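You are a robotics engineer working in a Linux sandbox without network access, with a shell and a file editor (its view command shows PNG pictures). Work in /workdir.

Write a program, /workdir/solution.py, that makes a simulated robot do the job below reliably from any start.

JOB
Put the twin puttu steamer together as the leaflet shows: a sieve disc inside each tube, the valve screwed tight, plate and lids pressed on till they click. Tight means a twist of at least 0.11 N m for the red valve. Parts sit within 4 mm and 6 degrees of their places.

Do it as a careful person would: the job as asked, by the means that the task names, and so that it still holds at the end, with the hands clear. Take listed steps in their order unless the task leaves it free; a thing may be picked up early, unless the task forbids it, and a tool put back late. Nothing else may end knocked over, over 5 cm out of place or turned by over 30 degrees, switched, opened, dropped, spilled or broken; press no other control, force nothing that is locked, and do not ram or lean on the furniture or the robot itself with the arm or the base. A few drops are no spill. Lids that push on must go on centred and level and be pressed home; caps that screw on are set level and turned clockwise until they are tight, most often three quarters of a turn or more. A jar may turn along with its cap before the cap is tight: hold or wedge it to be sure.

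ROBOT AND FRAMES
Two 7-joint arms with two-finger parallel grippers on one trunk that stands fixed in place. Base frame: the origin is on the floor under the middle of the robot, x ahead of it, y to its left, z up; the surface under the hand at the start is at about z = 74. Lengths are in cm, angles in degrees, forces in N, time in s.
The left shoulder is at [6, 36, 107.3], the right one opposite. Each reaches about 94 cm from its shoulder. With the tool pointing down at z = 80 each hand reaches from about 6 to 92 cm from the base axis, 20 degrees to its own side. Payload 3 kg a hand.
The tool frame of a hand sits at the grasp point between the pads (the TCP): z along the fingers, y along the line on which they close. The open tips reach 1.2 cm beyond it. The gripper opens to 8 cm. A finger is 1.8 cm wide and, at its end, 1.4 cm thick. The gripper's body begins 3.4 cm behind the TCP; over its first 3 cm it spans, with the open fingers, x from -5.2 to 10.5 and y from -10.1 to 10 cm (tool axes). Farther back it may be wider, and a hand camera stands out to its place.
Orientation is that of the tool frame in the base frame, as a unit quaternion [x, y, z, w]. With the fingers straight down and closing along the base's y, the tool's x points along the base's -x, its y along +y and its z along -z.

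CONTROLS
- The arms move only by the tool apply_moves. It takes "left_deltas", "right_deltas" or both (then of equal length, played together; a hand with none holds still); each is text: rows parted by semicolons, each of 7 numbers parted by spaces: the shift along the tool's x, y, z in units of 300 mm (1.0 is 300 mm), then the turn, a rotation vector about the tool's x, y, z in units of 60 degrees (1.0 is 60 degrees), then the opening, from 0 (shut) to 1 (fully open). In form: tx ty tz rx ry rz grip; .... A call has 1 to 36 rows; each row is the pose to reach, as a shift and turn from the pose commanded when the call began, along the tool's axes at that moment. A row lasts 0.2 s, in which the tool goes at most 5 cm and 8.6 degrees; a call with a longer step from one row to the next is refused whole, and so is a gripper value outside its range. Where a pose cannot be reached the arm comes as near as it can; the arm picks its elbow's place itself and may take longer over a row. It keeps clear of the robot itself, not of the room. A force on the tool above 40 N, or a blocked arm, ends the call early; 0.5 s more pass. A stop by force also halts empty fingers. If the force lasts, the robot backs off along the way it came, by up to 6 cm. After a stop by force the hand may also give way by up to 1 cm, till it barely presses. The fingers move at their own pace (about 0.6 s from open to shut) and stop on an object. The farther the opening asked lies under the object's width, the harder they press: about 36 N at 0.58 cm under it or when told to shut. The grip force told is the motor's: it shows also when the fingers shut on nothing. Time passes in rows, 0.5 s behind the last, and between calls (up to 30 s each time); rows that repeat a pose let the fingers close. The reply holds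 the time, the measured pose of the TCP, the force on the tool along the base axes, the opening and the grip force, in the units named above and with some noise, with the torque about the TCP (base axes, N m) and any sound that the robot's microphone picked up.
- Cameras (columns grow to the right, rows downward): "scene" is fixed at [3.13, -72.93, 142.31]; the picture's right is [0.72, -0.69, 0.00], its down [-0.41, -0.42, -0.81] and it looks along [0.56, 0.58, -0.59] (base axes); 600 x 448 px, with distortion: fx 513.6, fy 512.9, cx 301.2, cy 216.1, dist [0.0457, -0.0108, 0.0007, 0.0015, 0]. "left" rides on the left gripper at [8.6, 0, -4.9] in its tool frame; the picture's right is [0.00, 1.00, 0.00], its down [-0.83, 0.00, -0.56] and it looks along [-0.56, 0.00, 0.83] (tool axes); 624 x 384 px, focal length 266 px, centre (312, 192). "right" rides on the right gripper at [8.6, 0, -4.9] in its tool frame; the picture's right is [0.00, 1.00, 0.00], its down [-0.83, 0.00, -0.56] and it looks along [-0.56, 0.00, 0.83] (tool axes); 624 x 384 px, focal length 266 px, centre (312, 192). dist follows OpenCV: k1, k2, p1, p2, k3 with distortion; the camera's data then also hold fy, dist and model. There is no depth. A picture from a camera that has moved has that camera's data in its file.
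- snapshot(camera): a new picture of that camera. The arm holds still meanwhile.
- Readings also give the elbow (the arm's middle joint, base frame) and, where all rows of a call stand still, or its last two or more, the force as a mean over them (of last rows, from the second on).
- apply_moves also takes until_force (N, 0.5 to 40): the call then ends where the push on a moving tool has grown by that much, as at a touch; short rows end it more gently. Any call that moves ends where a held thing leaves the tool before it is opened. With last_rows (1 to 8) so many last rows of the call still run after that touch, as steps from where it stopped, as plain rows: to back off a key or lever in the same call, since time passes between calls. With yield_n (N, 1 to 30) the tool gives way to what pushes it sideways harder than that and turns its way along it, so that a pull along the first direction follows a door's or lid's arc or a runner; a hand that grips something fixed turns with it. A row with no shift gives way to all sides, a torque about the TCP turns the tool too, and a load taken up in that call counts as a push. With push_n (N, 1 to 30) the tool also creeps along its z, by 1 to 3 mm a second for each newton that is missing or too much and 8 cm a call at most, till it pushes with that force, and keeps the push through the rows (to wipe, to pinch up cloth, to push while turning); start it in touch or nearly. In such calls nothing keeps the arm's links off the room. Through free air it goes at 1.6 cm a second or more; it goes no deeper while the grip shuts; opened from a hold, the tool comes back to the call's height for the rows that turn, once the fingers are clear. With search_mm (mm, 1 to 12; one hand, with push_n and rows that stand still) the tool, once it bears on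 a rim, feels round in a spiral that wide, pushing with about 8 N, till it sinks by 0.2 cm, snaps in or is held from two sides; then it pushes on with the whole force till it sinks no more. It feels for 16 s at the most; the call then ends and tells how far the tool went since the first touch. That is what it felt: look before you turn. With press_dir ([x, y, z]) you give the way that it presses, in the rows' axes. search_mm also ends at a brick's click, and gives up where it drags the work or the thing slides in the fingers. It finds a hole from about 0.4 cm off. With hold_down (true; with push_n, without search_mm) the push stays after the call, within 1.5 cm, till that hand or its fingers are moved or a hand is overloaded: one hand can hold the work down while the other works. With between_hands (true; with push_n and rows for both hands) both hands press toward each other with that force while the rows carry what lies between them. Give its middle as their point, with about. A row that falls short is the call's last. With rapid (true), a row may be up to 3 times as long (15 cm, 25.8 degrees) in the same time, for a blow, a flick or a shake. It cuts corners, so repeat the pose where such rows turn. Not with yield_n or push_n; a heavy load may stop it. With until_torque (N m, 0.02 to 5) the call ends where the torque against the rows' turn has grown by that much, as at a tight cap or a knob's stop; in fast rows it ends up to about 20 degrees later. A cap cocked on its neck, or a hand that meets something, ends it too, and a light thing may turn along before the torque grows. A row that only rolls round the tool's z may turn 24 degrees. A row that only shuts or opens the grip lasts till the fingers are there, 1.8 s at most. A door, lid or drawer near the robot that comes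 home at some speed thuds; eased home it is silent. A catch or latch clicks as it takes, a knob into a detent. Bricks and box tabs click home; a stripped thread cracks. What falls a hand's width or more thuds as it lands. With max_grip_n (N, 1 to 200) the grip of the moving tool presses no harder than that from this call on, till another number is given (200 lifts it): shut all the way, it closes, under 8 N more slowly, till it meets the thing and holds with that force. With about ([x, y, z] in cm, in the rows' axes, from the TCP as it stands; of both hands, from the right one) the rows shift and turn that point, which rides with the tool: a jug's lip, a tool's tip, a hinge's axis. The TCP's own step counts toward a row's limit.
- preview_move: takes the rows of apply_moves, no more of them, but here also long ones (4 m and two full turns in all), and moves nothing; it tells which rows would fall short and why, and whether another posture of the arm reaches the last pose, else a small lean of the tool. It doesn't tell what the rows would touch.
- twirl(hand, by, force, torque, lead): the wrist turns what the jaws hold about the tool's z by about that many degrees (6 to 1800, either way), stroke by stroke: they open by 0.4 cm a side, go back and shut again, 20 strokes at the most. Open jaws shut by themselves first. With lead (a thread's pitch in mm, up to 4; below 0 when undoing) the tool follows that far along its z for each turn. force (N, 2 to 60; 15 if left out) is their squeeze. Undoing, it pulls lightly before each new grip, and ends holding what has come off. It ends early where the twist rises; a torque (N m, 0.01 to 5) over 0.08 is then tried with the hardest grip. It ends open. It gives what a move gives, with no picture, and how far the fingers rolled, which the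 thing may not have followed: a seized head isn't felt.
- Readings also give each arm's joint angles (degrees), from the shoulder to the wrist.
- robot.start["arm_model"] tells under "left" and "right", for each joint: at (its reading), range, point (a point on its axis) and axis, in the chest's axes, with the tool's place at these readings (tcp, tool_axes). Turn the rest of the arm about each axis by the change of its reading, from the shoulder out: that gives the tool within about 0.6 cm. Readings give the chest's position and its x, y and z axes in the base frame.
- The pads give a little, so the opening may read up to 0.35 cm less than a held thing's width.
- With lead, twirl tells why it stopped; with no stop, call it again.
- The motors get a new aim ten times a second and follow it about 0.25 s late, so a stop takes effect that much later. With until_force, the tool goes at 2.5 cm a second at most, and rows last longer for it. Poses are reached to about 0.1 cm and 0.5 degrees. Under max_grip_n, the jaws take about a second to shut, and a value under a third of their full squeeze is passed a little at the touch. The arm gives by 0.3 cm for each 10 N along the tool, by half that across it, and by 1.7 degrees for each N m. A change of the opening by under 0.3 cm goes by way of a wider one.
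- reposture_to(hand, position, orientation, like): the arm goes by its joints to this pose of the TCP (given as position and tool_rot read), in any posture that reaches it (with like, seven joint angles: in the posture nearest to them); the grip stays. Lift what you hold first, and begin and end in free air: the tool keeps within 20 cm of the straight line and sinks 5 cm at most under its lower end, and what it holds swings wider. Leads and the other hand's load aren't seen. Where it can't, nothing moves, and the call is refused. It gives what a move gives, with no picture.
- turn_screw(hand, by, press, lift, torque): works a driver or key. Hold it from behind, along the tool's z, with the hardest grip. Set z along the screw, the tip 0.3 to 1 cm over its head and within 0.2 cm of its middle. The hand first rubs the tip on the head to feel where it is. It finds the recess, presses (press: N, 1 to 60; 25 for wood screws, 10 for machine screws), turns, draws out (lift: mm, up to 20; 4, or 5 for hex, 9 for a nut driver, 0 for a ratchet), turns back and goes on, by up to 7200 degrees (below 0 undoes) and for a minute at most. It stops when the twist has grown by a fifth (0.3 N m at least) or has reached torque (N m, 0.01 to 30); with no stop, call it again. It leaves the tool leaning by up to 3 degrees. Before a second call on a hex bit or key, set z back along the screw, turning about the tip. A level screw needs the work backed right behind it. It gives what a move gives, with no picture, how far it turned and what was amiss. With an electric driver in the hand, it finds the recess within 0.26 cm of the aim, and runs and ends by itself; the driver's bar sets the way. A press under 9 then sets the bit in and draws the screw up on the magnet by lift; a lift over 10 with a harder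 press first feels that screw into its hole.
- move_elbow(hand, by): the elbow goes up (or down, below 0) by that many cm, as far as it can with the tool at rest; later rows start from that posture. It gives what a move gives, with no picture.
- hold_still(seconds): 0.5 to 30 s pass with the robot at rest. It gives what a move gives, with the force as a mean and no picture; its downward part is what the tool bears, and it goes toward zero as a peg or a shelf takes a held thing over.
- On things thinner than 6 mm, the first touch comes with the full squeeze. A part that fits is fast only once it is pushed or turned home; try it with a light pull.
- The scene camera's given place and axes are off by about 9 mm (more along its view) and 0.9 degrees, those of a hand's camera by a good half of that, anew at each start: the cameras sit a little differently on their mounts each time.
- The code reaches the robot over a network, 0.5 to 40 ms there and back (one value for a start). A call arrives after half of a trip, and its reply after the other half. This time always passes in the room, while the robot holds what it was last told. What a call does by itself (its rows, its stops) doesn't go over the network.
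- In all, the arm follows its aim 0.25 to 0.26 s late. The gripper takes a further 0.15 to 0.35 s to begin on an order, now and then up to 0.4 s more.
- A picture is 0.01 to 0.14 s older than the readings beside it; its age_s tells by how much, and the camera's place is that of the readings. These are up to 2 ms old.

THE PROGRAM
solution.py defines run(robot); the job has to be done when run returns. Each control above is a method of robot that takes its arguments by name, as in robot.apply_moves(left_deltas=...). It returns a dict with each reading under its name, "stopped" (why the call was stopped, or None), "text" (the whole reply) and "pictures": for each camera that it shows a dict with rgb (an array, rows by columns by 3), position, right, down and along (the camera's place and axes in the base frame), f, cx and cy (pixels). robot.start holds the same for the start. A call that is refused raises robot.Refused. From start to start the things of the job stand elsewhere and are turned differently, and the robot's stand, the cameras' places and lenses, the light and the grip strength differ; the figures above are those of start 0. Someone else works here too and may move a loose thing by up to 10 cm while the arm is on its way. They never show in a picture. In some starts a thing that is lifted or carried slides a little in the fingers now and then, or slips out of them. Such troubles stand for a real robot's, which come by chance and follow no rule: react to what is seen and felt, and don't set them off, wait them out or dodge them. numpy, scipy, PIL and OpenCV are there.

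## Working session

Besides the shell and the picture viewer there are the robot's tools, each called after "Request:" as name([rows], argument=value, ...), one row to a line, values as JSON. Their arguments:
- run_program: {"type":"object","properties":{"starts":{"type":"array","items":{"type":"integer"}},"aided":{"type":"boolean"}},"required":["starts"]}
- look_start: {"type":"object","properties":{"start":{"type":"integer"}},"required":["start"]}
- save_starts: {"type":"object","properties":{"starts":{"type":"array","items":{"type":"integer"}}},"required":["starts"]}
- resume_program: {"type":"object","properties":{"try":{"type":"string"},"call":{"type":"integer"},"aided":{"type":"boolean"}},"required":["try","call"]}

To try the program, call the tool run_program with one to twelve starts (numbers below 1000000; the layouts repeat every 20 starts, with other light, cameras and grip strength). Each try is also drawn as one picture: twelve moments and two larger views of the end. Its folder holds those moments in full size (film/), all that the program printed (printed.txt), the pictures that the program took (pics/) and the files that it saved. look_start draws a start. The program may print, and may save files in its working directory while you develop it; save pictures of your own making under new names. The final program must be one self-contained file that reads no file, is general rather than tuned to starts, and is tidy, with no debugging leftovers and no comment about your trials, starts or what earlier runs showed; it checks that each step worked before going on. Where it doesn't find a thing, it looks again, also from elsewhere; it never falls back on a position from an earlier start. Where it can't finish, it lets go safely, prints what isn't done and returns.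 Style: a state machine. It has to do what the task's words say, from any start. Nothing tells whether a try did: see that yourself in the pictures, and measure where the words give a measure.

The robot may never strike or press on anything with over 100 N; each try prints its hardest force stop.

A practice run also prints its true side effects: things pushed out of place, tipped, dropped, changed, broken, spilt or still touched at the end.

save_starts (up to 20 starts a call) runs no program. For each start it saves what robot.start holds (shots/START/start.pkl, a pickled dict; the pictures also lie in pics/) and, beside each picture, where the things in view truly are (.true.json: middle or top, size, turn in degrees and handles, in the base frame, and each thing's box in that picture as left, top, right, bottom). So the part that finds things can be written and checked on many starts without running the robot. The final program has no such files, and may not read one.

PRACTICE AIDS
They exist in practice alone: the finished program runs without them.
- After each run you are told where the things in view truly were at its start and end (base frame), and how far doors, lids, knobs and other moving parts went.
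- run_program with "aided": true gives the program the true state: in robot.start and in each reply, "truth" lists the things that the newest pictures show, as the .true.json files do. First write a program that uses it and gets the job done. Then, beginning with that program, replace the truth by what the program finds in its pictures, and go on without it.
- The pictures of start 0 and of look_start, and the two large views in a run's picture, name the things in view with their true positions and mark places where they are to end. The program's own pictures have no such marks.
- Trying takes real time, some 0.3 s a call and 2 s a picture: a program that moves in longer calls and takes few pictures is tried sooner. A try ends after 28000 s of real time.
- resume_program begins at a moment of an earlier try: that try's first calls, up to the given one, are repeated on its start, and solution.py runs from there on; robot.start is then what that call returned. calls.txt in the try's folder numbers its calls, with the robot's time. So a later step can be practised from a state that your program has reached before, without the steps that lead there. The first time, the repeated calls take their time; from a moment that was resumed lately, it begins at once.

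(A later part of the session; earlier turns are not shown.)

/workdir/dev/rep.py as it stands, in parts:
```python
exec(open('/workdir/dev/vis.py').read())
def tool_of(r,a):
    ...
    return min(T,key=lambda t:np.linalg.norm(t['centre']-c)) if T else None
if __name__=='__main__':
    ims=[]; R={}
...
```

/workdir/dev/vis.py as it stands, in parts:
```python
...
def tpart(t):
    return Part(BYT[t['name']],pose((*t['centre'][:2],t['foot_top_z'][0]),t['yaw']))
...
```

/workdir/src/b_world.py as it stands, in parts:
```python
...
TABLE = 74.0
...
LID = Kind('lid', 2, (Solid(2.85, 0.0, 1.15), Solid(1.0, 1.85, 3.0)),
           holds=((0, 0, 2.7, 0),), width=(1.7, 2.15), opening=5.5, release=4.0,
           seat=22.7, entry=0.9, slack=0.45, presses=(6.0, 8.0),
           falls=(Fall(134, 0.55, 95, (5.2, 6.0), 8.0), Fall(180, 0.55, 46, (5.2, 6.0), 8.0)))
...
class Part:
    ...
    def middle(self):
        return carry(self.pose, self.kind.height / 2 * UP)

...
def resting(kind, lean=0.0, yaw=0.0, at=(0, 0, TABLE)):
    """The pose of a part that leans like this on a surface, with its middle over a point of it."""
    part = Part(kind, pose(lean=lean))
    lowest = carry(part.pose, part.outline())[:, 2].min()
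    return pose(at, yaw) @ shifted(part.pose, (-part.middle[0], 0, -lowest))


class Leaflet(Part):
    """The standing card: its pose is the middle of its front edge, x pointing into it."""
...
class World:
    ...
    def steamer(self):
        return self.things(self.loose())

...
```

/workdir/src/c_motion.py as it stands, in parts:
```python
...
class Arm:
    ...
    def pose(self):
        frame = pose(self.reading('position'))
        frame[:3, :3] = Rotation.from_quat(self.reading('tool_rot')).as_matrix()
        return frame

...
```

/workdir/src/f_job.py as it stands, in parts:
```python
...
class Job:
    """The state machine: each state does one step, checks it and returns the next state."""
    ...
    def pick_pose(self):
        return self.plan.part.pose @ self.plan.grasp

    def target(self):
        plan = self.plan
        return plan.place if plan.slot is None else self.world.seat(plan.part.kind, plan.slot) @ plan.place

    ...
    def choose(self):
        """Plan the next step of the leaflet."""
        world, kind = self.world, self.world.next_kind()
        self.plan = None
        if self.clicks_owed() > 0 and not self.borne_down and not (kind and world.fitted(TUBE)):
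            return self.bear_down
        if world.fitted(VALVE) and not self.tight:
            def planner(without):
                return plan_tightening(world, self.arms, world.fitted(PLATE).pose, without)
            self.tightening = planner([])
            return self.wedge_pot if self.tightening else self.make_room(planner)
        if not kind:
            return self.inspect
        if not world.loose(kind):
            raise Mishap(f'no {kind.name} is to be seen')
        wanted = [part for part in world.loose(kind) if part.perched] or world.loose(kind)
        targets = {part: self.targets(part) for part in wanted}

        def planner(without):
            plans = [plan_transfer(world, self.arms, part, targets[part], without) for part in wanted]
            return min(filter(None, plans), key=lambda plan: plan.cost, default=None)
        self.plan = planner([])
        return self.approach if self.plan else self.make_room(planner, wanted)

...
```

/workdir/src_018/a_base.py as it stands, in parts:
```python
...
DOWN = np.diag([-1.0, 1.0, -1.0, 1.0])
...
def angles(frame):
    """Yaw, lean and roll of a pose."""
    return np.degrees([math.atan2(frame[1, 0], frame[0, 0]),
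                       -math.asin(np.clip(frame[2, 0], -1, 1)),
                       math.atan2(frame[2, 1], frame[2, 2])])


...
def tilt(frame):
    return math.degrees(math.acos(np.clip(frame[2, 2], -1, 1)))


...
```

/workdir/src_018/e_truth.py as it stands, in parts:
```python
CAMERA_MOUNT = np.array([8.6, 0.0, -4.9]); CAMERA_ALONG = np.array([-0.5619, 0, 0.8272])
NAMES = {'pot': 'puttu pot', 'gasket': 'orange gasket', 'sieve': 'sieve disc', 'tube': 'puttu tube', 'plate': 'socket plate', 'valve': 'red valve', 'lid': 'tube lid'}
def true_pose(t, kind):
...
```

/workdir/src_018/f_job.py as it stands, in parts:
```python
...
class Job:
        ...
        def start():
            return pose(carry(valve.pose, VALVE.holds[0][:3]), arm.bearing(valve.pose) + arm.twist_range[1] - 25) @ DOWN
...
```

```bash
cd /workdir; cat > dev/tplan.py <<'E'
import sys,pickle,glob,json,time
exec(open('/workdir/dev/vis.py').read()); exec(open('/workdir/src/f_job.py').read())
class Rb: pass
def truth_layout(s):
    T=[]
    for f in sorted(glob.glob(f'/workdir/shots/{s}/pics/*.true.json'))[::-1]:
        for t in json.load(open(f))['things']:
            if not any(u['name']==t['name'] and np.linalg.norm(np.subtract(u['centre'],t['centre']))<2 for u in T): T.append(t)
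    for f in glob.glob(f'/workdir/runs/01[468]_start*/log.pkl'):
        if int(f.split('start')[1].split('/')[0])%20!=s: continue
        for l in pickle.load(open(f,'rb'))[:16]:
            for t in l.get('truth') or l.get('r',{}).get('truth') or []:
                if not any(u['name']==t['name'] and np.linalg.norm(np.subtract(u['centre'],t['centre']))<2 for u in T): T.append(t)
    return T
def make_job(s):
    r=Rb(); r.start=pickle.load(open(f'/workdir/shots/{s}/start.pkl','rb')); j=Job(r); w=j.world; T=truth_layout(s)
    for t in T:
        if t['name']=='leaflet': w.leaflet=Leaflet(pose((*t['centre'][:2],TABLE),t['yaw']+90)@pose((-9.65,0,0)))
        elif t['name']=='puttu pot': w.pot=tpart(t)
        elif t['name'] in BYT: w.parts.append(tpart(t))
    return j
def simulate(j,verbose=False):
    o=[]; w=j.world
    for k in range(24):
        t1=time.time()
        j.link.clicks=sum(bool(p.kind.presses) for p in w.steamer())
        try: st=j.choose().__name__
        except Mishap as m: o.append('FAIL %s'%m); break
        p=j.plan
        if st=='inspect': break
        if st=='wedge_pot':
            p=j.tightening; f=w.pot.pose@p.wedge; j.tight=True; o.append('H:%s lean%.0f c%.1f'%(p.holder.name[0],angles(f@DOWN)[1],p.cost)); continue
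        p.part.pose=p.pick; a=j.pick_pose(); b=j.target()@p.grasp
        o.append('%s%s:%s %.0f c%.1f%s'%('ASIDE ' if p.slot is None else '',p.part.kind.name[0],p.arm.name[0],angles(a@DOWN)[1],p.cost,' (%.0fs)'%(time.time()-t1) if time.time()-t1>4 else ''))
        if verbose: print(o[-1],np.round(p.part.middle,1),np.round(angles(a@DOWN)),np.round(b[:3,3],1),np.round(angles(b@DOWN)),'tilt',round(tilt(j.target())))
        p.part.pose=j.target(); p.part.slot=p.slot; p.part.perched=False
        if p.slot is None and p.part.kind is LID and 10<tilt(p.part.pose)<60: p.part.pose=resting(LID,0,0,(*p.part.middle[:2],TABLE))
    return o
if __name__=='__main__':
  for s in map(int,sys.argv[1:]):
    j=make_job(s); t0=time.time(); n=len(j.world.parts); o=simulate(j)
    print(s,n,bool(j.world.leaflet),'%.1fs'%(time.time()-t0),' | '.join(o),flush=True)
E
(python3 dev/tplan.py 0 1 2 3 4 5 6 7 8 9 > /tmp/a.txt 2>&1 &  python3 dev/tplan.py 10 11 12 13 14 15 16 17 18 19 > /tmp/b.txt 2>&1; wait); cat /tmp/a.txt /tmp/b.txt
```

```text
0 9 True 6.0s g:r -0 c0.3 | p:l -0 c5.3 | v:l -0 c0.2 | H:l lean-28 c3.7 | s:l -0 c0.1 | s:l -0 c0.2 | t:r -0 c0.1 | t:r -0 c0.5 | l:r -0 c0.1 | l:r -0 c0.1
1 9 True 8.9s g:r -0 c0.1 | p:r -0 c4.2 | v:l -12 c4.4 | H:l lean-28 c3.5 | s:l -0 c0.1 | s:r -0 c0.2 | t:r -0 c0.1 | t:r -0 c0.5 | l:r -0 c0.1 | l:l -12 c1.9
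2 9 True 8.3s g:r -0 c0.1 | p:l -0 c7.9 | v:l -0 c1.3 | H:l lean-28 c6.3 | s:l -0 c0.1 | s:r -0 c0.4 | t:r -0 c0.1 | t:r -0 c0.2 | l:r -0 c0.1 | l:r -0 c0.1
3 9 True 8.9s g:r -0 c4.1 | p:l -0 c4.6 | v:l -0 c1.0 | H:r lean-28 c3.8 | s:l -0 c0.1 | s:l -12 c1.9 | t:r -12 c1.6 | t:r 24 c10.2 | l:l -0 c0.6 | l:r -12 c2.0
4 9 True 9.3s g:r -0 c0.2 | p:l -0 c7.5 | v:l -0 c0.1 | H:l lean-28 c6.2 | s:l -0 c2.3 | s:l -12 c3.9 | t:r -0 c0.0 | t:r -0 c0.5 | l:r -0 c0.1 | l:r -0 c0.1
5 9 True 9.3s g:r -0 c0.3 | p:l -0 c5.3 | v:l -0 c0.2 | H:l lean-35 c4.3 | s:l -12 c2.7 | s:r -0 c3.9 | t:r -0 c0.1 | t:r -12 c3.4 | l:r -0 c0.1 | l:r -0 c1.3
6 9 True 11.7s g:r -0 c0.5 | p:r -0 c6.4 | v:l -0 c1.7 | H:l lean-35 c5.7 | s:l -0 c0.6 | s:l -12 c3.3 | t:r -0 c0.1 | t:r -0 c0.7 | l:r -0 c0.1 | l:r 12 c3.4
7 9 True 8.7s g:r -0 c0.2 | p:l -0 c6.6 | v:l -0 c1.3 | H:l lean-22 c5.2 | s:l -0 c0.1 | s:l -0 c2.5 | t:r -0 c0.1 | t:r -0 c0.7 | l:r -0 c0.1 | l:r -0 c0.3
8 9 True 7.2s g:r -0 c0.4 | p:l -0 c4.5 | v:l -0 c0.1 | H:l lean-28 c3.7 | s:l -0 c0.4 | s:l -0 c0.3 | t:r -0 c0.1 | t:r -0 c0.7 | l:r -0 c0.1 | l:r -0 c0.1
9 9 True 11.3s g:r -0 c0.1 | p:l -0 c12.7 | v:l -0 c0.1 | ASIDE t:l -0 c0.1 (4s) | H:l lean-28 c6.0 | s:l -0 c0.1 | s:l -12 c3.3 | t:r -0 c0.1 | t:l -0 c0.4 | l:r -0 c0.1 | l:l -0 c0.3
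10 9 True 9.2s g:r -0 c0.2 | p:l -0 c5.1 | v:l 12 c2.9 | H:l lean-35 c4.5 | s:l -0 c1.7 | s:l -12 c3.6 | t:r -0 c0.0 | t:r -0 c0.7 | l:r -0 c0.0 | l:r 12 c1.9
11 9 False 7.5s g:r -0 c0.1 | p:l -0 c5.1 | v:l -0 c0.2 | H:l lean-22 c4.5 | s:l -12 c1.9 | s:l -12 c4.4 | t:l -0 c0.1 | t:r -0 c0.6 | l:r -0 c0.1 | l:r -0 c0.2
12 9 True 6.1s g:r -0 c0.1 | p:l -0 c6.1 | v:l -0 c0.2 | H:l lean-35 c4.9 | s:r -0 c0.1 | s:l -12 c2.0 | t:r -0 c0.1 | t:l -0 c0.9 | l:r -0 c0.1 | l:r -0 c1.0
13 9 True 7.2s g:r -0 c0.1 | p:l -0 c6.3 | v:l -24 c6.8 | H:l lean-35 c5.3 | s:l -0 c0.1 | s:l -0 c1.3 | t:l -0 c0.1 | t:r -0 c0.7 | l:r -0 c0.1 | l:r -0 c0.5
14 9 True 6.9s g:r -0 c0.1 | p:l -0 c5.8 | v:l -0 c0.2 | H:r lean-28 c4.9 | s:l -0 c0.1 | s:r -0 c0.4 | t:r -0 c0.1 | t:l -0 c0.4 | l:r -0 c0.1 | l:r -0 c0.2
15 9 True 6.7s g:r -0 c0.1 | p:l -0 c6.4 | v:l -0 c0.7 | H:l lean-28 c4.9 | s:l -0 c0.0 | s:l -0 c0.2 | t:l -0 c0.1 | t:r -0 c0.7 | l:r -0 c0.1 | l:r -0 c0.2
16 9 True 9.6s g:r -0 c0.1 | p:r -0 c5.0 | v:l -0 c0.8 | H:l lean-28 c4.4 | s:l -0 c0.1 | s:l 12 c3.2 | t:r -0 c0.0 | t:r -0 c0.5 | l:r -0 c0.0 | l:r -0 c0.1
17 9 True 8.8s g:r -0 c0.1 | p:l 12 c8.5 | v:l -0 c0.2 | H:l lean-35 c4.8 | s:l -0 c0.2 | s:l -0 c1.3 | t:r -0 c0.1 | t:l -0 c1.7 | l:r -0 c0.1 | l:r -0 c0.1
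18 9 True 7.9s g:r -0 c0.2 | p:l -0 c5.9 | v:l -0 c0.0 | H:l lean-28 c5.2 | s:l -0 c0.3 | s:l -0 c0.3 | t:r -0 c0.1 | t:r -0 c1.0 | l:r -0 c0.0 | l:r -0 c0.4
19 9 True 7.9s g:r -0 c1.2 | p:l -0 c5.9 | v:l -0 c0.1 | H:r lean-28 c4.5 | s:l -0 c0.1 | s:l -0 c0.3 | t:r -0 c0.1 | t:r -12 c1.9 | l:l -0 c0.1 | l:r -0 c0.1
```

Request:
run_program(starts=[50,56,57,58], aided=true)

```text
start 50: the program ran to its end; ended at 549 s after 264 calls; force stops 0; side effects: none; picture: runs/019_start50/film.png
truly, at the start (base frame, cm): puttu pot middle [59.8, 0.2, 78.7], turned -90.0 degrees; orange gasket middle [74.5, -25.2, 74.8], turned -91.0 degrees; sieve disc middle [74.5, 8.7, 75.8], turned -107.0 degrees; puttu tube middle [55.9, -18.7, 80.7], turned 114.0 degrees; sieve disc middle [84.2, 23.1, 75.8], turned -20.0 degrees; puttu tube middle [34.7, -12.7, 80.7], turned -173.0 degrees; socket plate middle [53.3, 27.5, 75.8], turned -5.0 degrees; tube lid middle [37.4, -28.7, 75.5], turned -23.0 degrees; tube lid middle [49.4, -32.9, 75.5], turned 168.0 degrees
truly, at the end (base frame, cm): puttu pot middle [59.6, 0.2, 78.7], turned -92.0 degrees; orange gasket middle [59.7, 0.3, 83.0], turned -80.0 degrees; puttu tube middle [59.5, -3.6, 90.9], turned -173.0 degrees; puttu tube middle [59.7, 4.1, 90.9], turned -146.0 degrees; socket plate middle [59.6, 0.2, 84.4], turned -93.0 degrees; red valve middle [53.8, 0.5, 85.5], turned 43.0 degrees; tube lid middle [59.7, 4.1, 98.3], turned 34.0 degrees; tube lid middle [59.5, -3.6, 98.3], turned -164.0 degrees

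start 56: the program ran to its end; ended at 670 s after 320 calls; force stops 1, the hardest at 40 N; side effects: none; picture: runs/019_start56/film.png
truly, at the start (base frame, cm): puttu pot middle [64.1, -6.1, 78.7], turned 0.0 degrees; orange gasket middle [73.1, -27.2, 74.8], turned -90.0 degrees; sieve disc middle [71.1, 16.1, 75.8], turned 117.0 degrees; puttu tube middle [37.9, 1.7, 80.7], turned 17.0 degrees; sieve disc middle [36.0, 38.9, 75.8], turned -174.0 degrees; puttu tube middle [54.9, -23.9, 80.7], turned -152.0 degrees; socket plate middle [51.4, 17.9, 75.8], turned 21.0 degrees; red valve middle [71.3, 31.6, 75.3], turned 136.0 degrees; tube lid middle [58.5, -33.4, 75.5], turned 4.0 degrees; tube lid middle [44.6, -31.7, 75.5], turned -180.0 degrees
truly, at the end (base frame, cm): puttu pot middle [64.2, -6.0, 78.7], turned -2.0 degrees; orange gasket middle [64.2, -6.0, 83.0], turned -79.0 degrees; puttu tube middle [68.0, -6.2, 90.9], turned -17.0 degrees; puttu tube middle [60.4, -6.0, 90.9], turned -139.0 degrees; socket plate middle [64.2, -6.0, 84.4], turned -2.0 degrees; red valve middle [64.0, -11.8, 85.5], turned 74.0 degrees; tube lid middle [60.4, -6.0, 98.3], turned 33.0 degrees; tube lid middle [68.0, -6.2, 98.3], turned -151.0 degrees

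start 57: the program ran to its end; ended at 723 s after 372 calls; force stops 1, the hardest at 40 N; side effects: none; picture: runs/019_start57/film.png
truly, at the start (base frame, cm): puttu pot middle [45.3, -5.8, 78.7], turned 79.0 degrees; orange gasket middle [75.0, -23.5, 74.8], turned -86.0 degrees; sieve disc middle [63.1, -9.6, 75.8], turned -72.0 degrees; puttu tube middle [50.2, -27.7, 80.7], turned -146.0 degrees; sieve disc middle [70.6, 16.7, 75.8], turned 81.0 degrees; puttu tube middle [72.8, 0.7, 80.7], turned -62.0 degrees; socket plate middle [39.2, 19.8, 75.8], turned 84.0 degrees; red valve middle [71.7, 30.8, 75.3], turned -73.0 degrees; tube lid middle [54.0, -43.8, 75.5], turned -104.0 degrees; tube lid middle [68.7, -39.2, 75.5], turned 178.0 degrees
truly, at the end (base frame, cm): puttu pot middle [45.0, -6.0, 78.7], turned 76.0 degrees; orange gasket middle [45.0, -5.9, 83.0], turned -52.0 degrees; puttu tube middle [46.0, -2.3, 90.9], turned -116.0 degrees; puttu tube middle [44.0, -9.7, 90.9], turned -47.0 degrees; socket plate middle [45.0, -6.0, 84.4], turned -105.0 degrees; red valve middle [39.4, -4.6, 85.5], turned -93.0 degrees; tube lid middle [46.0, -2.3, 98.3], turned -44.0 degrees; tube lid middle [44.0, -9.7, 98.3], turned -152.0 degrees

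start 58: the program ran to its end; ended at 615 s after 320 calls; force stops 0; side effects: none; picture: runs/019_start58/film.png
truly, at the start (base frame, cm): puttu pot middle [43.7, -5.0, 78.7], turned 142.0 degrees; orange gasket middle [69.3, -30.8, 74.7], turned -175.0 degrees; sieve disc middle [40.8, 15.6, 75.8], turned 33.0 degrees; puttu tube middle [65.5, -11.0, 80.7], turned -44.0 degrees; sieve disc middle [69.9, 3.5, 75.8], turned 123.0 degrees; puttu tube middle [48.4, -31.2, 80.7], turned 162.0 degrees; socket plate middle [57.0, 20.0, 75.8], turned -90.0 degrees; red valve middle [62.4, 35.7, 75.3], turned -14.0 degrees; tube lid middle [42.3, -42.2, 75.5], turned 14.0 degrees; tube lid middle [52.4, -45.0, 75.5], turned -147.0 degrees
truly, at the end (base frame, cm): puttu pot middle [43.7, -5.3, 78.7], turned 139.0 degrees; orange gasket middle [43.7, -5.3, 83.0], turned -157.0 degrees; puttu tube middle [40.8, -2.7, 90.9], turned -100.0 degrees; puttu tube middle [46.6, -7.9, 90.9], turned -164.0 degrees; socket plate middle [43.7, -5.3, 84.4], turned -41.0 degrees; red valve middle [39.9, -9.7, 85.5], turned -71.0 degrees; tube lid middle [40.8, -2.7, 98.3], turned 33.0 degrees; tube lid middle [46.6, -7.9, 98.3], turned -99.0 degrees
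```

```bash
cd /workdir; for s in 50 56 57 58; do echo "--- $s"; grep -v "locate\|hold \|true held" runs/019_start$s/out.txt | grep -v "^\[[0-9]* [0-9]*s\]     [a-z]* 0\.[0-9]* .*\(True\|False\)$" | cut -c1-170; done
```

```text
--- 50
[30 60s]    calibrated [0.75 0.77 0.79 0.76 0.76 0.79 0.75 0.69] [ 0.   -0.03  0.67  0.43  0.55 -0.04] [ 0.43 -0.16 -0.76  0.12 -0.07 -0.05]
[31 67s] == gasket right 0 cost 0.2 [0. 0. 0.] [15.  0. -0.]
[43 113s]       SLID score 0.80 [-0.09 -0.04  0.16] [ 1.1 -0.1  0. ]
[47 117s]    seat gasket False off [ 0.04 -0.    1.  ] [0.8, 0.5, 0.2]
[50 121s]    home gasket True [ 0.05  0.01 -0.03] tilt 0.5
[50 121s] == plate left 1 cost 5.2 [-5. -0.  0.] [-90.  -0.  -0.]
[67 154s]    seat plate True off [-0.04  0.07  0.13] [-0.1, 0.2, -0.1]
[68 159s] heard snap
[68 159s]    press 25.0 1 [-0.03  0.12  0.02] [-0.5, 0.4, 1.3]
[71 162s]    home plate True [ 0.    0.09 -0.  ] tilt 0.1
[71 162s] == valve left 0 cost 2.9 [-0. 12. -0.] [-45.  12.  -0.]
[83 185s]       SLID score 0.66 [0.1  0.03 0.02] [-0.3  1.2  0. ]
[87 192s]    seat valve True off [-0.04 -0.    0.05] [-1.2, -0.7, -0.5]
[90 196s]    home valve True [-0.02  0.06 -0.03] tilt 1.7
[107 231s]    stroke turned 240 z 86.29 w 2.56 False False [0.0, -0.01, -0.05] [0.0, 0.1, 0.7]
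[115 246s]    stroke turned 240 z 86.22 w 2.42 False False [0.0, 0.0, -0.03] [-0.2, -0.8, 0.1]
[121 258s]    stroke turned 240 z 86.15 w 2.46 False False [-0.01, -0.03, -0.03] [0.4, 0.8, 0.0]
[129 274s]    stroke turned 240 z 86.14 w 2.57 False False [-0.02, 0.01, 0.03] [0.8, -0.1, 0.5]
[136 287s]    stroke turned 112 z 86.08 w 2.39 True True [-0.01, -0.03, -0.07] [0.2, 0.1, -0.3]
[143 309s] == sieve left 1 cost 1.7 [-135.    0.    0.] [-33.   0.  -0.]
[155 333s]       SLID score 0.43 [-0.07 -0.09  0.03] [ 0.7 -1.   0. ]
[159 343s]    seat sieve True off [0.01 0.03 0.08] [-0.2, 0.5, -0.5]
[162 347s]    home sieve True [-0.03  0.05  0.01] tilt 0.1
[162 347s] == sieve left 0 cost 3.6 [-15. -12.   0.] [-48. -12.  -0.]
[174 368s]       SLID score 0.59 [-0.15  0.    0.09] [ 0.1 -0.5 -0. ]
[176 376s]    seat sieve True off [ 0.03 -0.03 -0.02] [-0.1, 0.0, 0.7]
[179 379s]    home sieve True [-0.05  0.09  0.01] tilt 0.2
[179 379s] == tube left 1 cost 0.1 [-60.   0.  -0.] [-33.   0.  -0.]
[193 401s]       SLID score 0.68 [ 0.1  -0.02  0.04] [-0.1  0.5  0. ]
[196 413s]    seat tube True off [ 0.   -0.07  0.01] [0.0, -0.1, 0.5]
[199 416s]    home tube True [ 0.   -0.01  0.07] tilt 0.1
[199 416s] == tube right 0 cost 0.6 [15. -0.  0.] [87.  0.  0.]
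[212 439s]       SLID score 0.69 [-0.11  0.06  0.07] [-0.4 -0.1  0. ]
[217 453s]    seat tube True off [ 0.02 -0.02  0.09] [-0.1, -1.1, 0.3]
[220 456s]    home tube True [ 0.15  0.   -0.03] tilt 0.1
[220 456s] == lid right 0 cost 0.1 [ 0.  0. -0.] [26.  0.  0.]
[236 488s] heard snap
[236 488s]    seat lid True off [-0.09  0.05  0.02] [0.0, -0.2, 0.1]
[239 491s]    home lid True [ 0.04 -0.03  0.04] tilt 0.3
[239 491s] == lid right 1 cost 1.9 [15. 12. -0.] [72. 12.  0.]
[254 522s] heard snap
[254 522s]    seat lid True off [-0.06  0.07  0.02] [1.4, 0.3, -0.5]
[257 525s]    home lid True [-0.06  0.07  0.02] tilt 0.5
[263 542s]    home lid True [-0.01 -0.02  0.03] tilt 0.0
[263 542s]    home lid True [-0.05  0.1   0.03] tilt 0.9
[263 542s]    home plate True [0.19 0.03 0.09] tilt 0.4
[263 542s]    home tube True [0.01 0.03 0.11] tilt 0.9
[263 542s]    home tube True [0.24 0.   0.09] tilt 0.9
[263 542s]    home valve True [ 0.05 -0.   -0.37] tilt 1.6
[264 549s] The steamer is put together.
[264 549s] END wall 728
--- 56
[30 60s]    calibrated [0.74 0.78 0.79 0.74 0.77 0.72 0.78 0.73] [ 0.77  0.29 -0.1  -0.41 -0.11  0.13] [-0.38  0.21  0.18  0.32 -0.19  0.53]
[31 67s] == gasket right 0 cost 0.1 [ 0. -0.  0.] [15.  0. -0.]
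[43 113s]       SLID score 0.84 [ 0.1  -0.06  0.18] [ 1.7 -0.   0. ]
[47 118s]    seat gasket False off [0.01 0.   0.95] [0.6, -0.1, -0.1]
[50 121s]    home gasket True [ 0.11  0.05 -0.  ] tilt 0.1
[50 121s] == plate right 0 cost 4.7 [21. -0.  0.] [-0.  0. -0.]
[54 130s] approach: the plate is no longer where it was
[72 182s] == plate left 0 cost 7.1 [-4.  0. -0.] [-20.  -0.  -0.]
[83 205s]       SLID score 0.61 [0.04 0.03 0.09] [0.1 0.6 0. ]
[87 212s]    seat plate True off [0.08 0.02 0.14] [0.4, 0.0, -0.1]
[88 218s] heard snap
[88 218s]    press 25.0 1 [ 0.05  0.04 -0.01] [0.0, 0.1, 0.7]
[91 221s]    home plate True [0.03 0.07 0.01] tilt 0.1
[91 221s] == valve left 0 cost 0.7 [ 0. -0. -0.] [-60.  -0.  -0.]
[103 244s]       SLID score 0.55 [0.1  0.   0.13] [-0.1  0.1 -0. ]
[105 246s]       SLID score 0.60 [-0.02  0.02  0.04] [ 0.  -0.1  0. ]
[107 251s]    seat valve True off [ 0.02 -0.02  0.04] [-0.9, -0.8, -0.2]
[110 255s]    home valve True [ 0.01 -0.01 -0.08] tilt 1.4
[129 290s]    stroke turned 240 z 86.38 w 2.52 False False [0.01, 0.04, -0.04] [0.7, -0.8, -0.4]
[137 305s]    stroke turned 240 z 86.30 w 2.49 False False [-0.07, 0.02, 0.0] [-0.2, -0.5, 0.2]
[145 319s]    stroke turned 240 z 86.25 w 2.36 False False [-0.06, 0.02, -0.02] [-0.3, -0.5, -0.3]
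[153 334s]    stroke turned 240 z 86.15 w 2.50 False False [-0.27, 0.05, -0.06] [-0.2, -0.5, 0.2]
[161 349s]    stroke turned 128 z 86.16 w 2.55 True True [0.0, 0.0, 0.0] [0.9, -0.1, 0.4]
[167 364s] == sieve left 1 cost 0.1 [-15.   0.   0.] [-32.  -0.  -0.]
[183 396s]    seat sieve True off [ 0.04  0.02 -0.  ] [0.3, -0.6, 0.6]
[186 399s]    home sieve True [ 0.09 -0.   -0.09] tilt 0.1
[186 399s] == sieve left 0 cost 3.2 [-0. 12. -0.] [-152.   12.    0.]
[197 422s] heard thud
[197 422s] stopped stopped in row 35 (left hand): the held thing left the tool; the commanded pose is now the measured one
[197 422s] bring: the sieve slipped out of the fingers
[215 466s] == sieve left 0 cost 2.0 [-45. -12.  -0.] [-32. -12.  -0.]
[231 497s]    seat sieve True off [-0.   -0.01  0.  ] [0.6, 0.2, 0.3]
[234 501s]    home sieve True [-0.04 -0.    0.02] tilt 0.2
[234 501s] == tube right 1 cost 0.0 [15.  0. -0.] [28.  0. -0.]
[252 538s]    seat tube True off [-0.03 -0.04  0.03] [-0.2, 0.3, 0.5]
[255 542s]    home tube True [-0.11 -0.13  0.14] tilt 0.3
[255 542s] == tube right 0 cost 0.5 [45. -0. -0.] [13.  0. -0.]
[264 555s] stopped stopped in row 1 (right hand): the force on the tool passed its limit at 40 N (the readings are from after the stop); the commanded pose is now the me
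[272 577s]    seat tube True off [-0.   -0.01  0.05] [0.1, 0.3, -0.8]
[275 580s]    home tube True [-0.11 -0.07  0.11] tilt 0.2
[275 580s] == lid right 1 cost 0.1 [0. 0. 0.] [28.  0. -0.]
[291 609s] heard snap
[291 609s]    seat lid True off [0.05 0.   0.02] [-0.3, 0.3, 0.3]
[294 613s]    home lid True [ 0.08 -0.03  0.08] tilt 0.2
[294 613s] == lid right 0 cost 0.1 [-0. -0.  0.] [28.  0. -0.]
[310 642s] heard snap
[310 642s]    seat lid True off [-0.   -0.02  0.01] [-0.6, -0.4, 0.2]
[313 646s]    home lid True [-0.04 -0.03  0.08] tilt 0.6
[319 663s]    home valve True [-0.01 -0.02 -0.35] tilt 0.6
[319 663s]    home plate True [0.16 0.09 0.05] tilt 0.6
[319 663s]    home lid True [0.09 0.   0.05] tilt 0.3
[319 663s]    home lid True [-0.05  0.02  0.06] tilt 0.4
[319 663s]    home tube True [ 0.07 -0.11  0.09] tilt 0.8
[319 663s]    home tube True [ 0.01 -0.03  0.08] tilt 0.1
[320 670s] The steamer is put together.
[320 670s] END wall 896
--- 57
[30 60s]    calibrated [0.7  0.78 0.71 0.72 0.71 0.79 0.77 0.71] [-0.33 -0.28 -1.26  0.23 -0.29  0.39] [-0.08  0.62  0.59 -0.    0.11  0.04]
[31 67s] == gasket right 0 cost 0.1 [ 0. -0.  0.] [34.  0. -0.]
[43 114s]       SLID score 0.83 [ 0.06 -0.02  0.03] [ 0.8 -0.1 -0. ]
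[47 119s]    seat gasket False off [0.04 0.03 1.01] [0.9, 0.0, -0.7]
[50 122s]    home gasket True [ 0.05  0.11 -0.02] tilt 0.2
[50 122s] == plate left 1 cost 8.5 [64. 12.  0.] [-121.   12.   -0.]
[60 142s] stopped stopped in row 1 (left hand): the force on the tool passed its limit at 40 N (the readings are from after the stop); the commanded pose is now the mea
[64 150s]       SLID score 0.75 [-0.01  0.1   0.06] [ 0.1  0.4 -0. ]
[68 156s]    seat plate True off [-0.02  0.02  0.1 ] [0.7, 0.0, 1.0]
[69 161s] heard snap
[69 161s]    press 25.0 1 [ 0.    0.07 -0.03] [-0.1, 0.0, 1.3]
[72 164s]    home plate True [-0.03  0.02 -0.03] tilt 0.1
[72 164s] == valve left 0 cost 0.1 [-0. -0. -0.] [-57.  -0.  -0.]
[89 195s]    seat valve True off [0.04 0.01 0.85] [0.3, 0.4, -0.4]
[93 200s]    seat valve True off [ 0.11 -0.12  0.86] [-1.2, 0.6, 0.9]
[97 205s]    seat valve True off [0.07 0.11 0.87] [-0.3, -0.9, -0.1]
[101 210s]    seat valve True off [-0.06  0.07  0.72] [-0.8, -0.4, -0.3]
[105 214s]    seat valve True off [-0.13 -0.03  0.82] [0.7, 0.3, 0.2]
[109 219s]    seat valve True off [-0.03 -0.11  0.8 ] [0.4, 0.1, 0.4]
[113 224s]    seat valve True off [ 0.04 -0.11  0.81] [-0.8, 0.5, -0.9]
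[117 228s]    seat valve True off [ 0.2  -0.12  0.87] [-0.5, 0.7, 0.6]
[121 233s]    seat valve True off [0.14 0.04 0.85] [0.5, -0.5, -0.7]
[125 238s]    seat valve True off [-0.07  0.29  0.87] [-0.9, -0.3, 0.0]
[129 243s]    seat valve True off [-0.2   0.2   0.89] [0.5, 0.1, 0.8]
[133 247s]    seat valve True off [-0.2  -0.04  0.85] [-0.5, 0.7, -0.1]
[137 252s]    seat valve True off [-0.35 -0.15  0.88] [0.6, 0.0, 0.2]
[141 257s]    seat valve True off [ 0.01 -0.29  0.84] [-0.7, 0.2, -0.3]
[145 262s]    seat valve True off [ 0.24 -0.3   0.85] [0.3, -0.9, 0.1]
[145 262s] seat: the valve does not go in
[147 271s]       SLID score 0.49 [ 0.14 -0.02 -0.06] [0.2 1.8 0.1]
[169 322s] == valve left 0 cost 0.2 [-0. -0. -0.] [-27.  -0.  -0.]
[185 352s]    seat valve True off [-0.1  -0.    0.05] [-0.5, -0.5, 0.1]
[188 355s]    home valve True [-0.1  -0.    0.07] tilt 1.1
[206 393s]    stroke turned 240 z 86.42 w 2.52 False False [0.01, 0.01, 0.01] [-0.4, -0.4, 0.1]
[214 409s]    stroke turned 240 z 86.29 w 2.37 False False [-0.01, 0.0, -0.02] [-0.5, 0.2, -0.6]
[222 425s]    stroke turned 240 z 86.16 w 2.50 False False [0.2, 0.12, 0.01] [0.0, -0.9, -0.6]
[230 440s]    stroke turned 240 z 86.15 w 2.52 False False [0.02, 0.01, -0.04] [-0.1, 0.1, 0.5]
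[237 453s]    stroke turned 118 z 86.13 w 2.38 True True [0.03, 0.01, -0.05] [-0.6, 0.3, 0.3]
[244 476s] == sieve left 1 cost 0.1 [-15.  -0.   0.] [-45.  -0.  -0.]
[260 507s]    seat sieve True off [0.   0.02 0.69] [-1.8, -0.1, 0.0]
[264 516s]    seat sieve True off [0.05 0.04 0.07] [-0.5, -0.1, -0.6]
[267 519s]    home sieve True [0.09 0.03 0.02] tilt 0.3
[267 519s] == sieve left 0 cost 1.3 [180.   0.  -0.] [-60.  -0.  -0.]
[279 540s]       SLID score 0.50 [-0.13  0.01  0.09] [-0.1  0.1 -0. ]
[283 550s]    seat sieve True off [ 0.03 -0.    0.04] [-0.6, 0.7, -0.7]
[286 554s]    home sieve True [-0.02  0.07  0.08] tilt 0.5
[286 554s] == tube right 1 cost 0.1 [15. -0.  0.] [45.  0. -0.]
[304 593s]    seat tube True off [ 0.08 -0.04  0.12] [-0.1, -0.6, 0.1]
[307 596s]    home tube True [-0.04 -0.14  0.1 ] tilt 0.4
[307 596s] == tube right 0 cost 1.7 [ 30. -12.  -0.] [ 45. -12.  -0.]
[324 631s]    seat tube True off [ 0.06 -0.08  0.06] [-0.9, 0.2, 1.8]
[327 635s]    home tube True [-0.06 -0.13  0.07] tilt 0.4
[327 635s] == lid right 0 cost 0.1 [ 0. -0. -0.] [30. -0. -0.]
[341 659s]       SLID score 0.52 [ 0.03 -0.06 -0.05] [ 0.5 -0.6 -0. ]
[343 664s] heard snap
[343 664s]    seat lid True off [0.01 0.01 0.18] [0.9, 0.7, 0.9]
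[346 667s]    home lid True [-0.1   0.11  0.13] tilt 0.4
[346 667s] == lid right 1 cost 0.1 [-15.  -0.   0.] [45.  0. -0.]
[362 697s] heard snap
[362 697s]    seat lid True off [0.02 0.04 0.08] [-0.3, 0.1, -1.1]
[365 700s]    home lid True [-0.12  0.05  0.12] tilt 0.3
[371 717s]    home plate True [0.01 0.07 0.03] tilt 0.1
[371 717s]    home lid True [-0.05  0.1   0.11] tilt 0.1
[371 717s]    home lid True [-0.12  0.08  0.13] tilt 0.1
[371 717s]    home tube True [-0.02  0.01  0.18] tilt 0.5
[371 717s]    home tube True [ 0.03 -0.03  0.11] tilt 0.6
[371 717s]    home valve True [-0.03  0.   -0.25] tilt 0.7
[372 723s] The steamer is put together.
[372 723s] END wall 1041
--- 58
[30 61s]    calibrated [0.7  0.8  0.74 0.75 0.76 0.81 0.75 0.71] [ 0.35 -0.28 -0.48 -0.77 -0.2  -0.31] [ 0.09  0.13  0.18  0.11  0.14 -0.01]
[31 67s] == gasket right 0 cost 0.1 [-0. -0.  0.] [23.  0. -0.]
[43 113s]       SLID score 0.79 [ 0.   -0.03  0.18] [ 1.5 -0.2  0. ]
[45 115s]       SLID score 0.79 [0.01 0.01 0.06] [ 0.1 -0.   0. ]
[47 118s]    seat gasket False off [-0.03  0.04  0.83] [0.0, 0.6, -1.0]
[50 122s]    home gasket True [ 0.04  0.05 -0.01] tilt 0.3
[50 122s] == plate left 1 cost 6.2 [-90.   0.   0.] [-40.   0.  -0.]
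[63 150s]       SLID score 0.65 [-0.01 -0.05  0.07] [0.3 0.3 0. ]
[67 157s]    seat plate True off [0.08 0.08 0.13] [-0.2, 0.4, -1.6]
[68 161s] heard snap
[68 161s]    press 25.0 1 [ 0.06  0.03 -0.01] [0.5, 0.8, 1.0]
[71 164s]    home plate True [ 0.06 -0.02 -0.02] tilt 0.2
[71 164s] == valve left 0 cost 0.0 [-0. -0. -0.] [-53.   0.  -0.]
[86 190s]       SLID score 0.54 [ 0.09  0.06 -0.01] [-0.7 -0.4  0. ]
[88 193s]    seat valve True off [ 0.06 -0.07  0.92] [-0.3, -0.3, -0.1]
[92 198s]    seat valve True off [0.07 0.02 0.94] [-0.1, 0.1, 0.3]
[96 203s]    seat valve True off [ 0.03 -0.13  0.92] [0.0, -0.8, 0.7]
[98 204s]       SLID score 0.56 [-0.04 -0.   -0.02] [0.6 0.5 0. ]
[100 208s]    seat valve True off [-0.02  0.14  0.86] [0.0, -0.9, 0.3]
[104 212s]    seat valve True off [-0.   -0.01  0.93] [-0.3, 0.1, 0.1]
[108 217s]    seat valve True off [-0.06 -0.14  0.93] [-0.1, -0.7, -0.3]
[112 222s]    seat valve True off [-0.    0.    0.91] [-0.5, -0.1, -0.3]
[116 226s]    seat valve True off [ 0.27 -0.08  0.97] [0.1, -0.6, -0.5]
[120 231s]    seat valve True off [0.11 0.22 0.91] [0.1, -0.3, 0.2]
[124 235s]    seat valve True off [-0.01  0.24  0.93] [-0.3, 0.2, 0.3]
[126 236s]       SLID score 0.55 [ 0.04 -0.    0.02] [0.1 0.2 0. ]
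[128 241s]    seat valve True off [-0.19  0.07  0.16] [0.2, -1.2, -1.0]
[131 245s]    home valve True [-0.05 -0.03 -0.01] tilt 1.4
[147 278s]    stroke turned 240 z 86.41 w 2.37 False False [-0.1, 0.07, -0.01] [0.1, -0.8, 0.2]
[155 294s]    stroke turned 240 z 86.24 w 2.53 False False [-0.01, -0.01, -0.02] [0.5, 0.1, -0.1]
[163 308s]    stroke turned 241 z 86.27 w 2.53 False False [-0.01, 0.0, 0.04] [-1.1, 0.6, -0.2]
[171 323s]    stroke turned 240 z 86.15 w 2.38 False False [-0.02, 0.02, 0.0] [-0.2, -0.6, 0.2]
[178 340s]    stroke turned 135 z 86.10 w 2.36 True True [-0.03, -0.02, -0.06] [0.5, 0.0, -0.8]
[184 355s] == sieve left 1 cost 0.4 [-60.   0.   0.] [-41.  -0.  -0.]
[198 378s]       SLID score 0.47 [ 0.15  0.03 -0.43] [-0.4 -7.6  0. ]
[200 380s]       SLID score 0.64 [-0.2  -0.03  0.44] [ 0.5  6.2 -0. ]
[204 389s]    seat sieve True off [0.05 0.   0.07] [0.2, 0.2, -0.6]
[207 392s]    home sieve True [ 0.02 -0.01 -0.01] tilt 0.3
[207 392s] == sieve left 0 cost 0.4 [-60.   0.   0.] [-41.  -0.  -0.]
[219 412s]       SLID score 0.58 [-0.04 -0.02  0.06] [-0.1 -0.2 -0. ]
[223 421s]    seat sieve True off [0.06 0.08 0.62] [0.0, -0.3, 0.8]
[227 429s]    seat sieve True off [ 0.16 -0.05  0.83] [-0.7, 0.0, 0.0]
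[231 439s]    seat sieve True off [-0.03  0.02  0.05] [0.0, 0.4, 0.2]
[234 442s]    home sieve True [-0.01 -0.02 -0.02] tilt 0.3
[234 442s] == tube right 0 cost 0.1 [-0.  0.  0.] [34.  0. -0.]
[247 468s]       SLID score 0.64 [0.02 0.08 0.04] [-0.2  0.3  0. ]
[252 482s]    seat tube True off [-0.07  0.    0.06] [0.0, 0.6, -0.4]
[255 485s]    home tube True [-0.11 -0.04  0.05] tilt 0.4
[255 485s] == tube right 1 cost 1.0 [30. -0.  0.] [-26.   0.  -0.]
[267 506s]       SLID score 0.68 [ 0.03 -0.05  0.02] [-0.1  0.2  0. ]
[272 520s]    seat tube True off [0.01 0.01 0.  ] [0.2, -0.2, -0.3]
[275 524s]    home tube True [-0.06  0.05  0.02] tilt 0.4
[275 524s] == lid right 0 cost 0.1 [-15.  -0.  -0.] [34.  0. -0.]
[287 546s]       SLID score 0.52 [ 0.05  0.1  -0.05] [-1.6 -0.1  0. ]
[289 549s]       SLID score 0.55 [ 0.   -0.07 -0.02] [ 0.8 -0.   0. ]
[291 554s] heard snap
[291 554s]    seat lid True off [-0.1   0.16  0.16] [0.0, -0.1, -1.2]
[294 557s]    home lid True [ 0.05 -0.02  0.05] tilt 0.1
[294 557s] == lid right 1 cost 0.4 [-15.  -0.  -0.] [ 4.  0. -0.]
[310 589s] heard snap
[310 589s]    seat lid True off [0.1  0.05 0.1 ] [0.0, -0.9, -0.5]
[313 592s]    home lid True [0.   0.05 0.07] tilt 0.3
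[319 608s]    home lid True [0.05 0.   0.04] tilt 0.3
[319 608s]    home lid True [0.03 0.05 0.05] tilt 0.3
[319 608s]    home plate True [ 0.18 -0.13  0.06] tilt 0.3
[319 608s]    home valve True [-0.02  0.08 -0.33] tilt 1.2
[319 608s]    home tube True [0.02 0.01 0.07] tilt 0.4
[319 608s]    home tube True [0.06 0.13 0.05] tilt 0.3
[320 615s] The steamer is put together.
[320 615s] END wall 868
```

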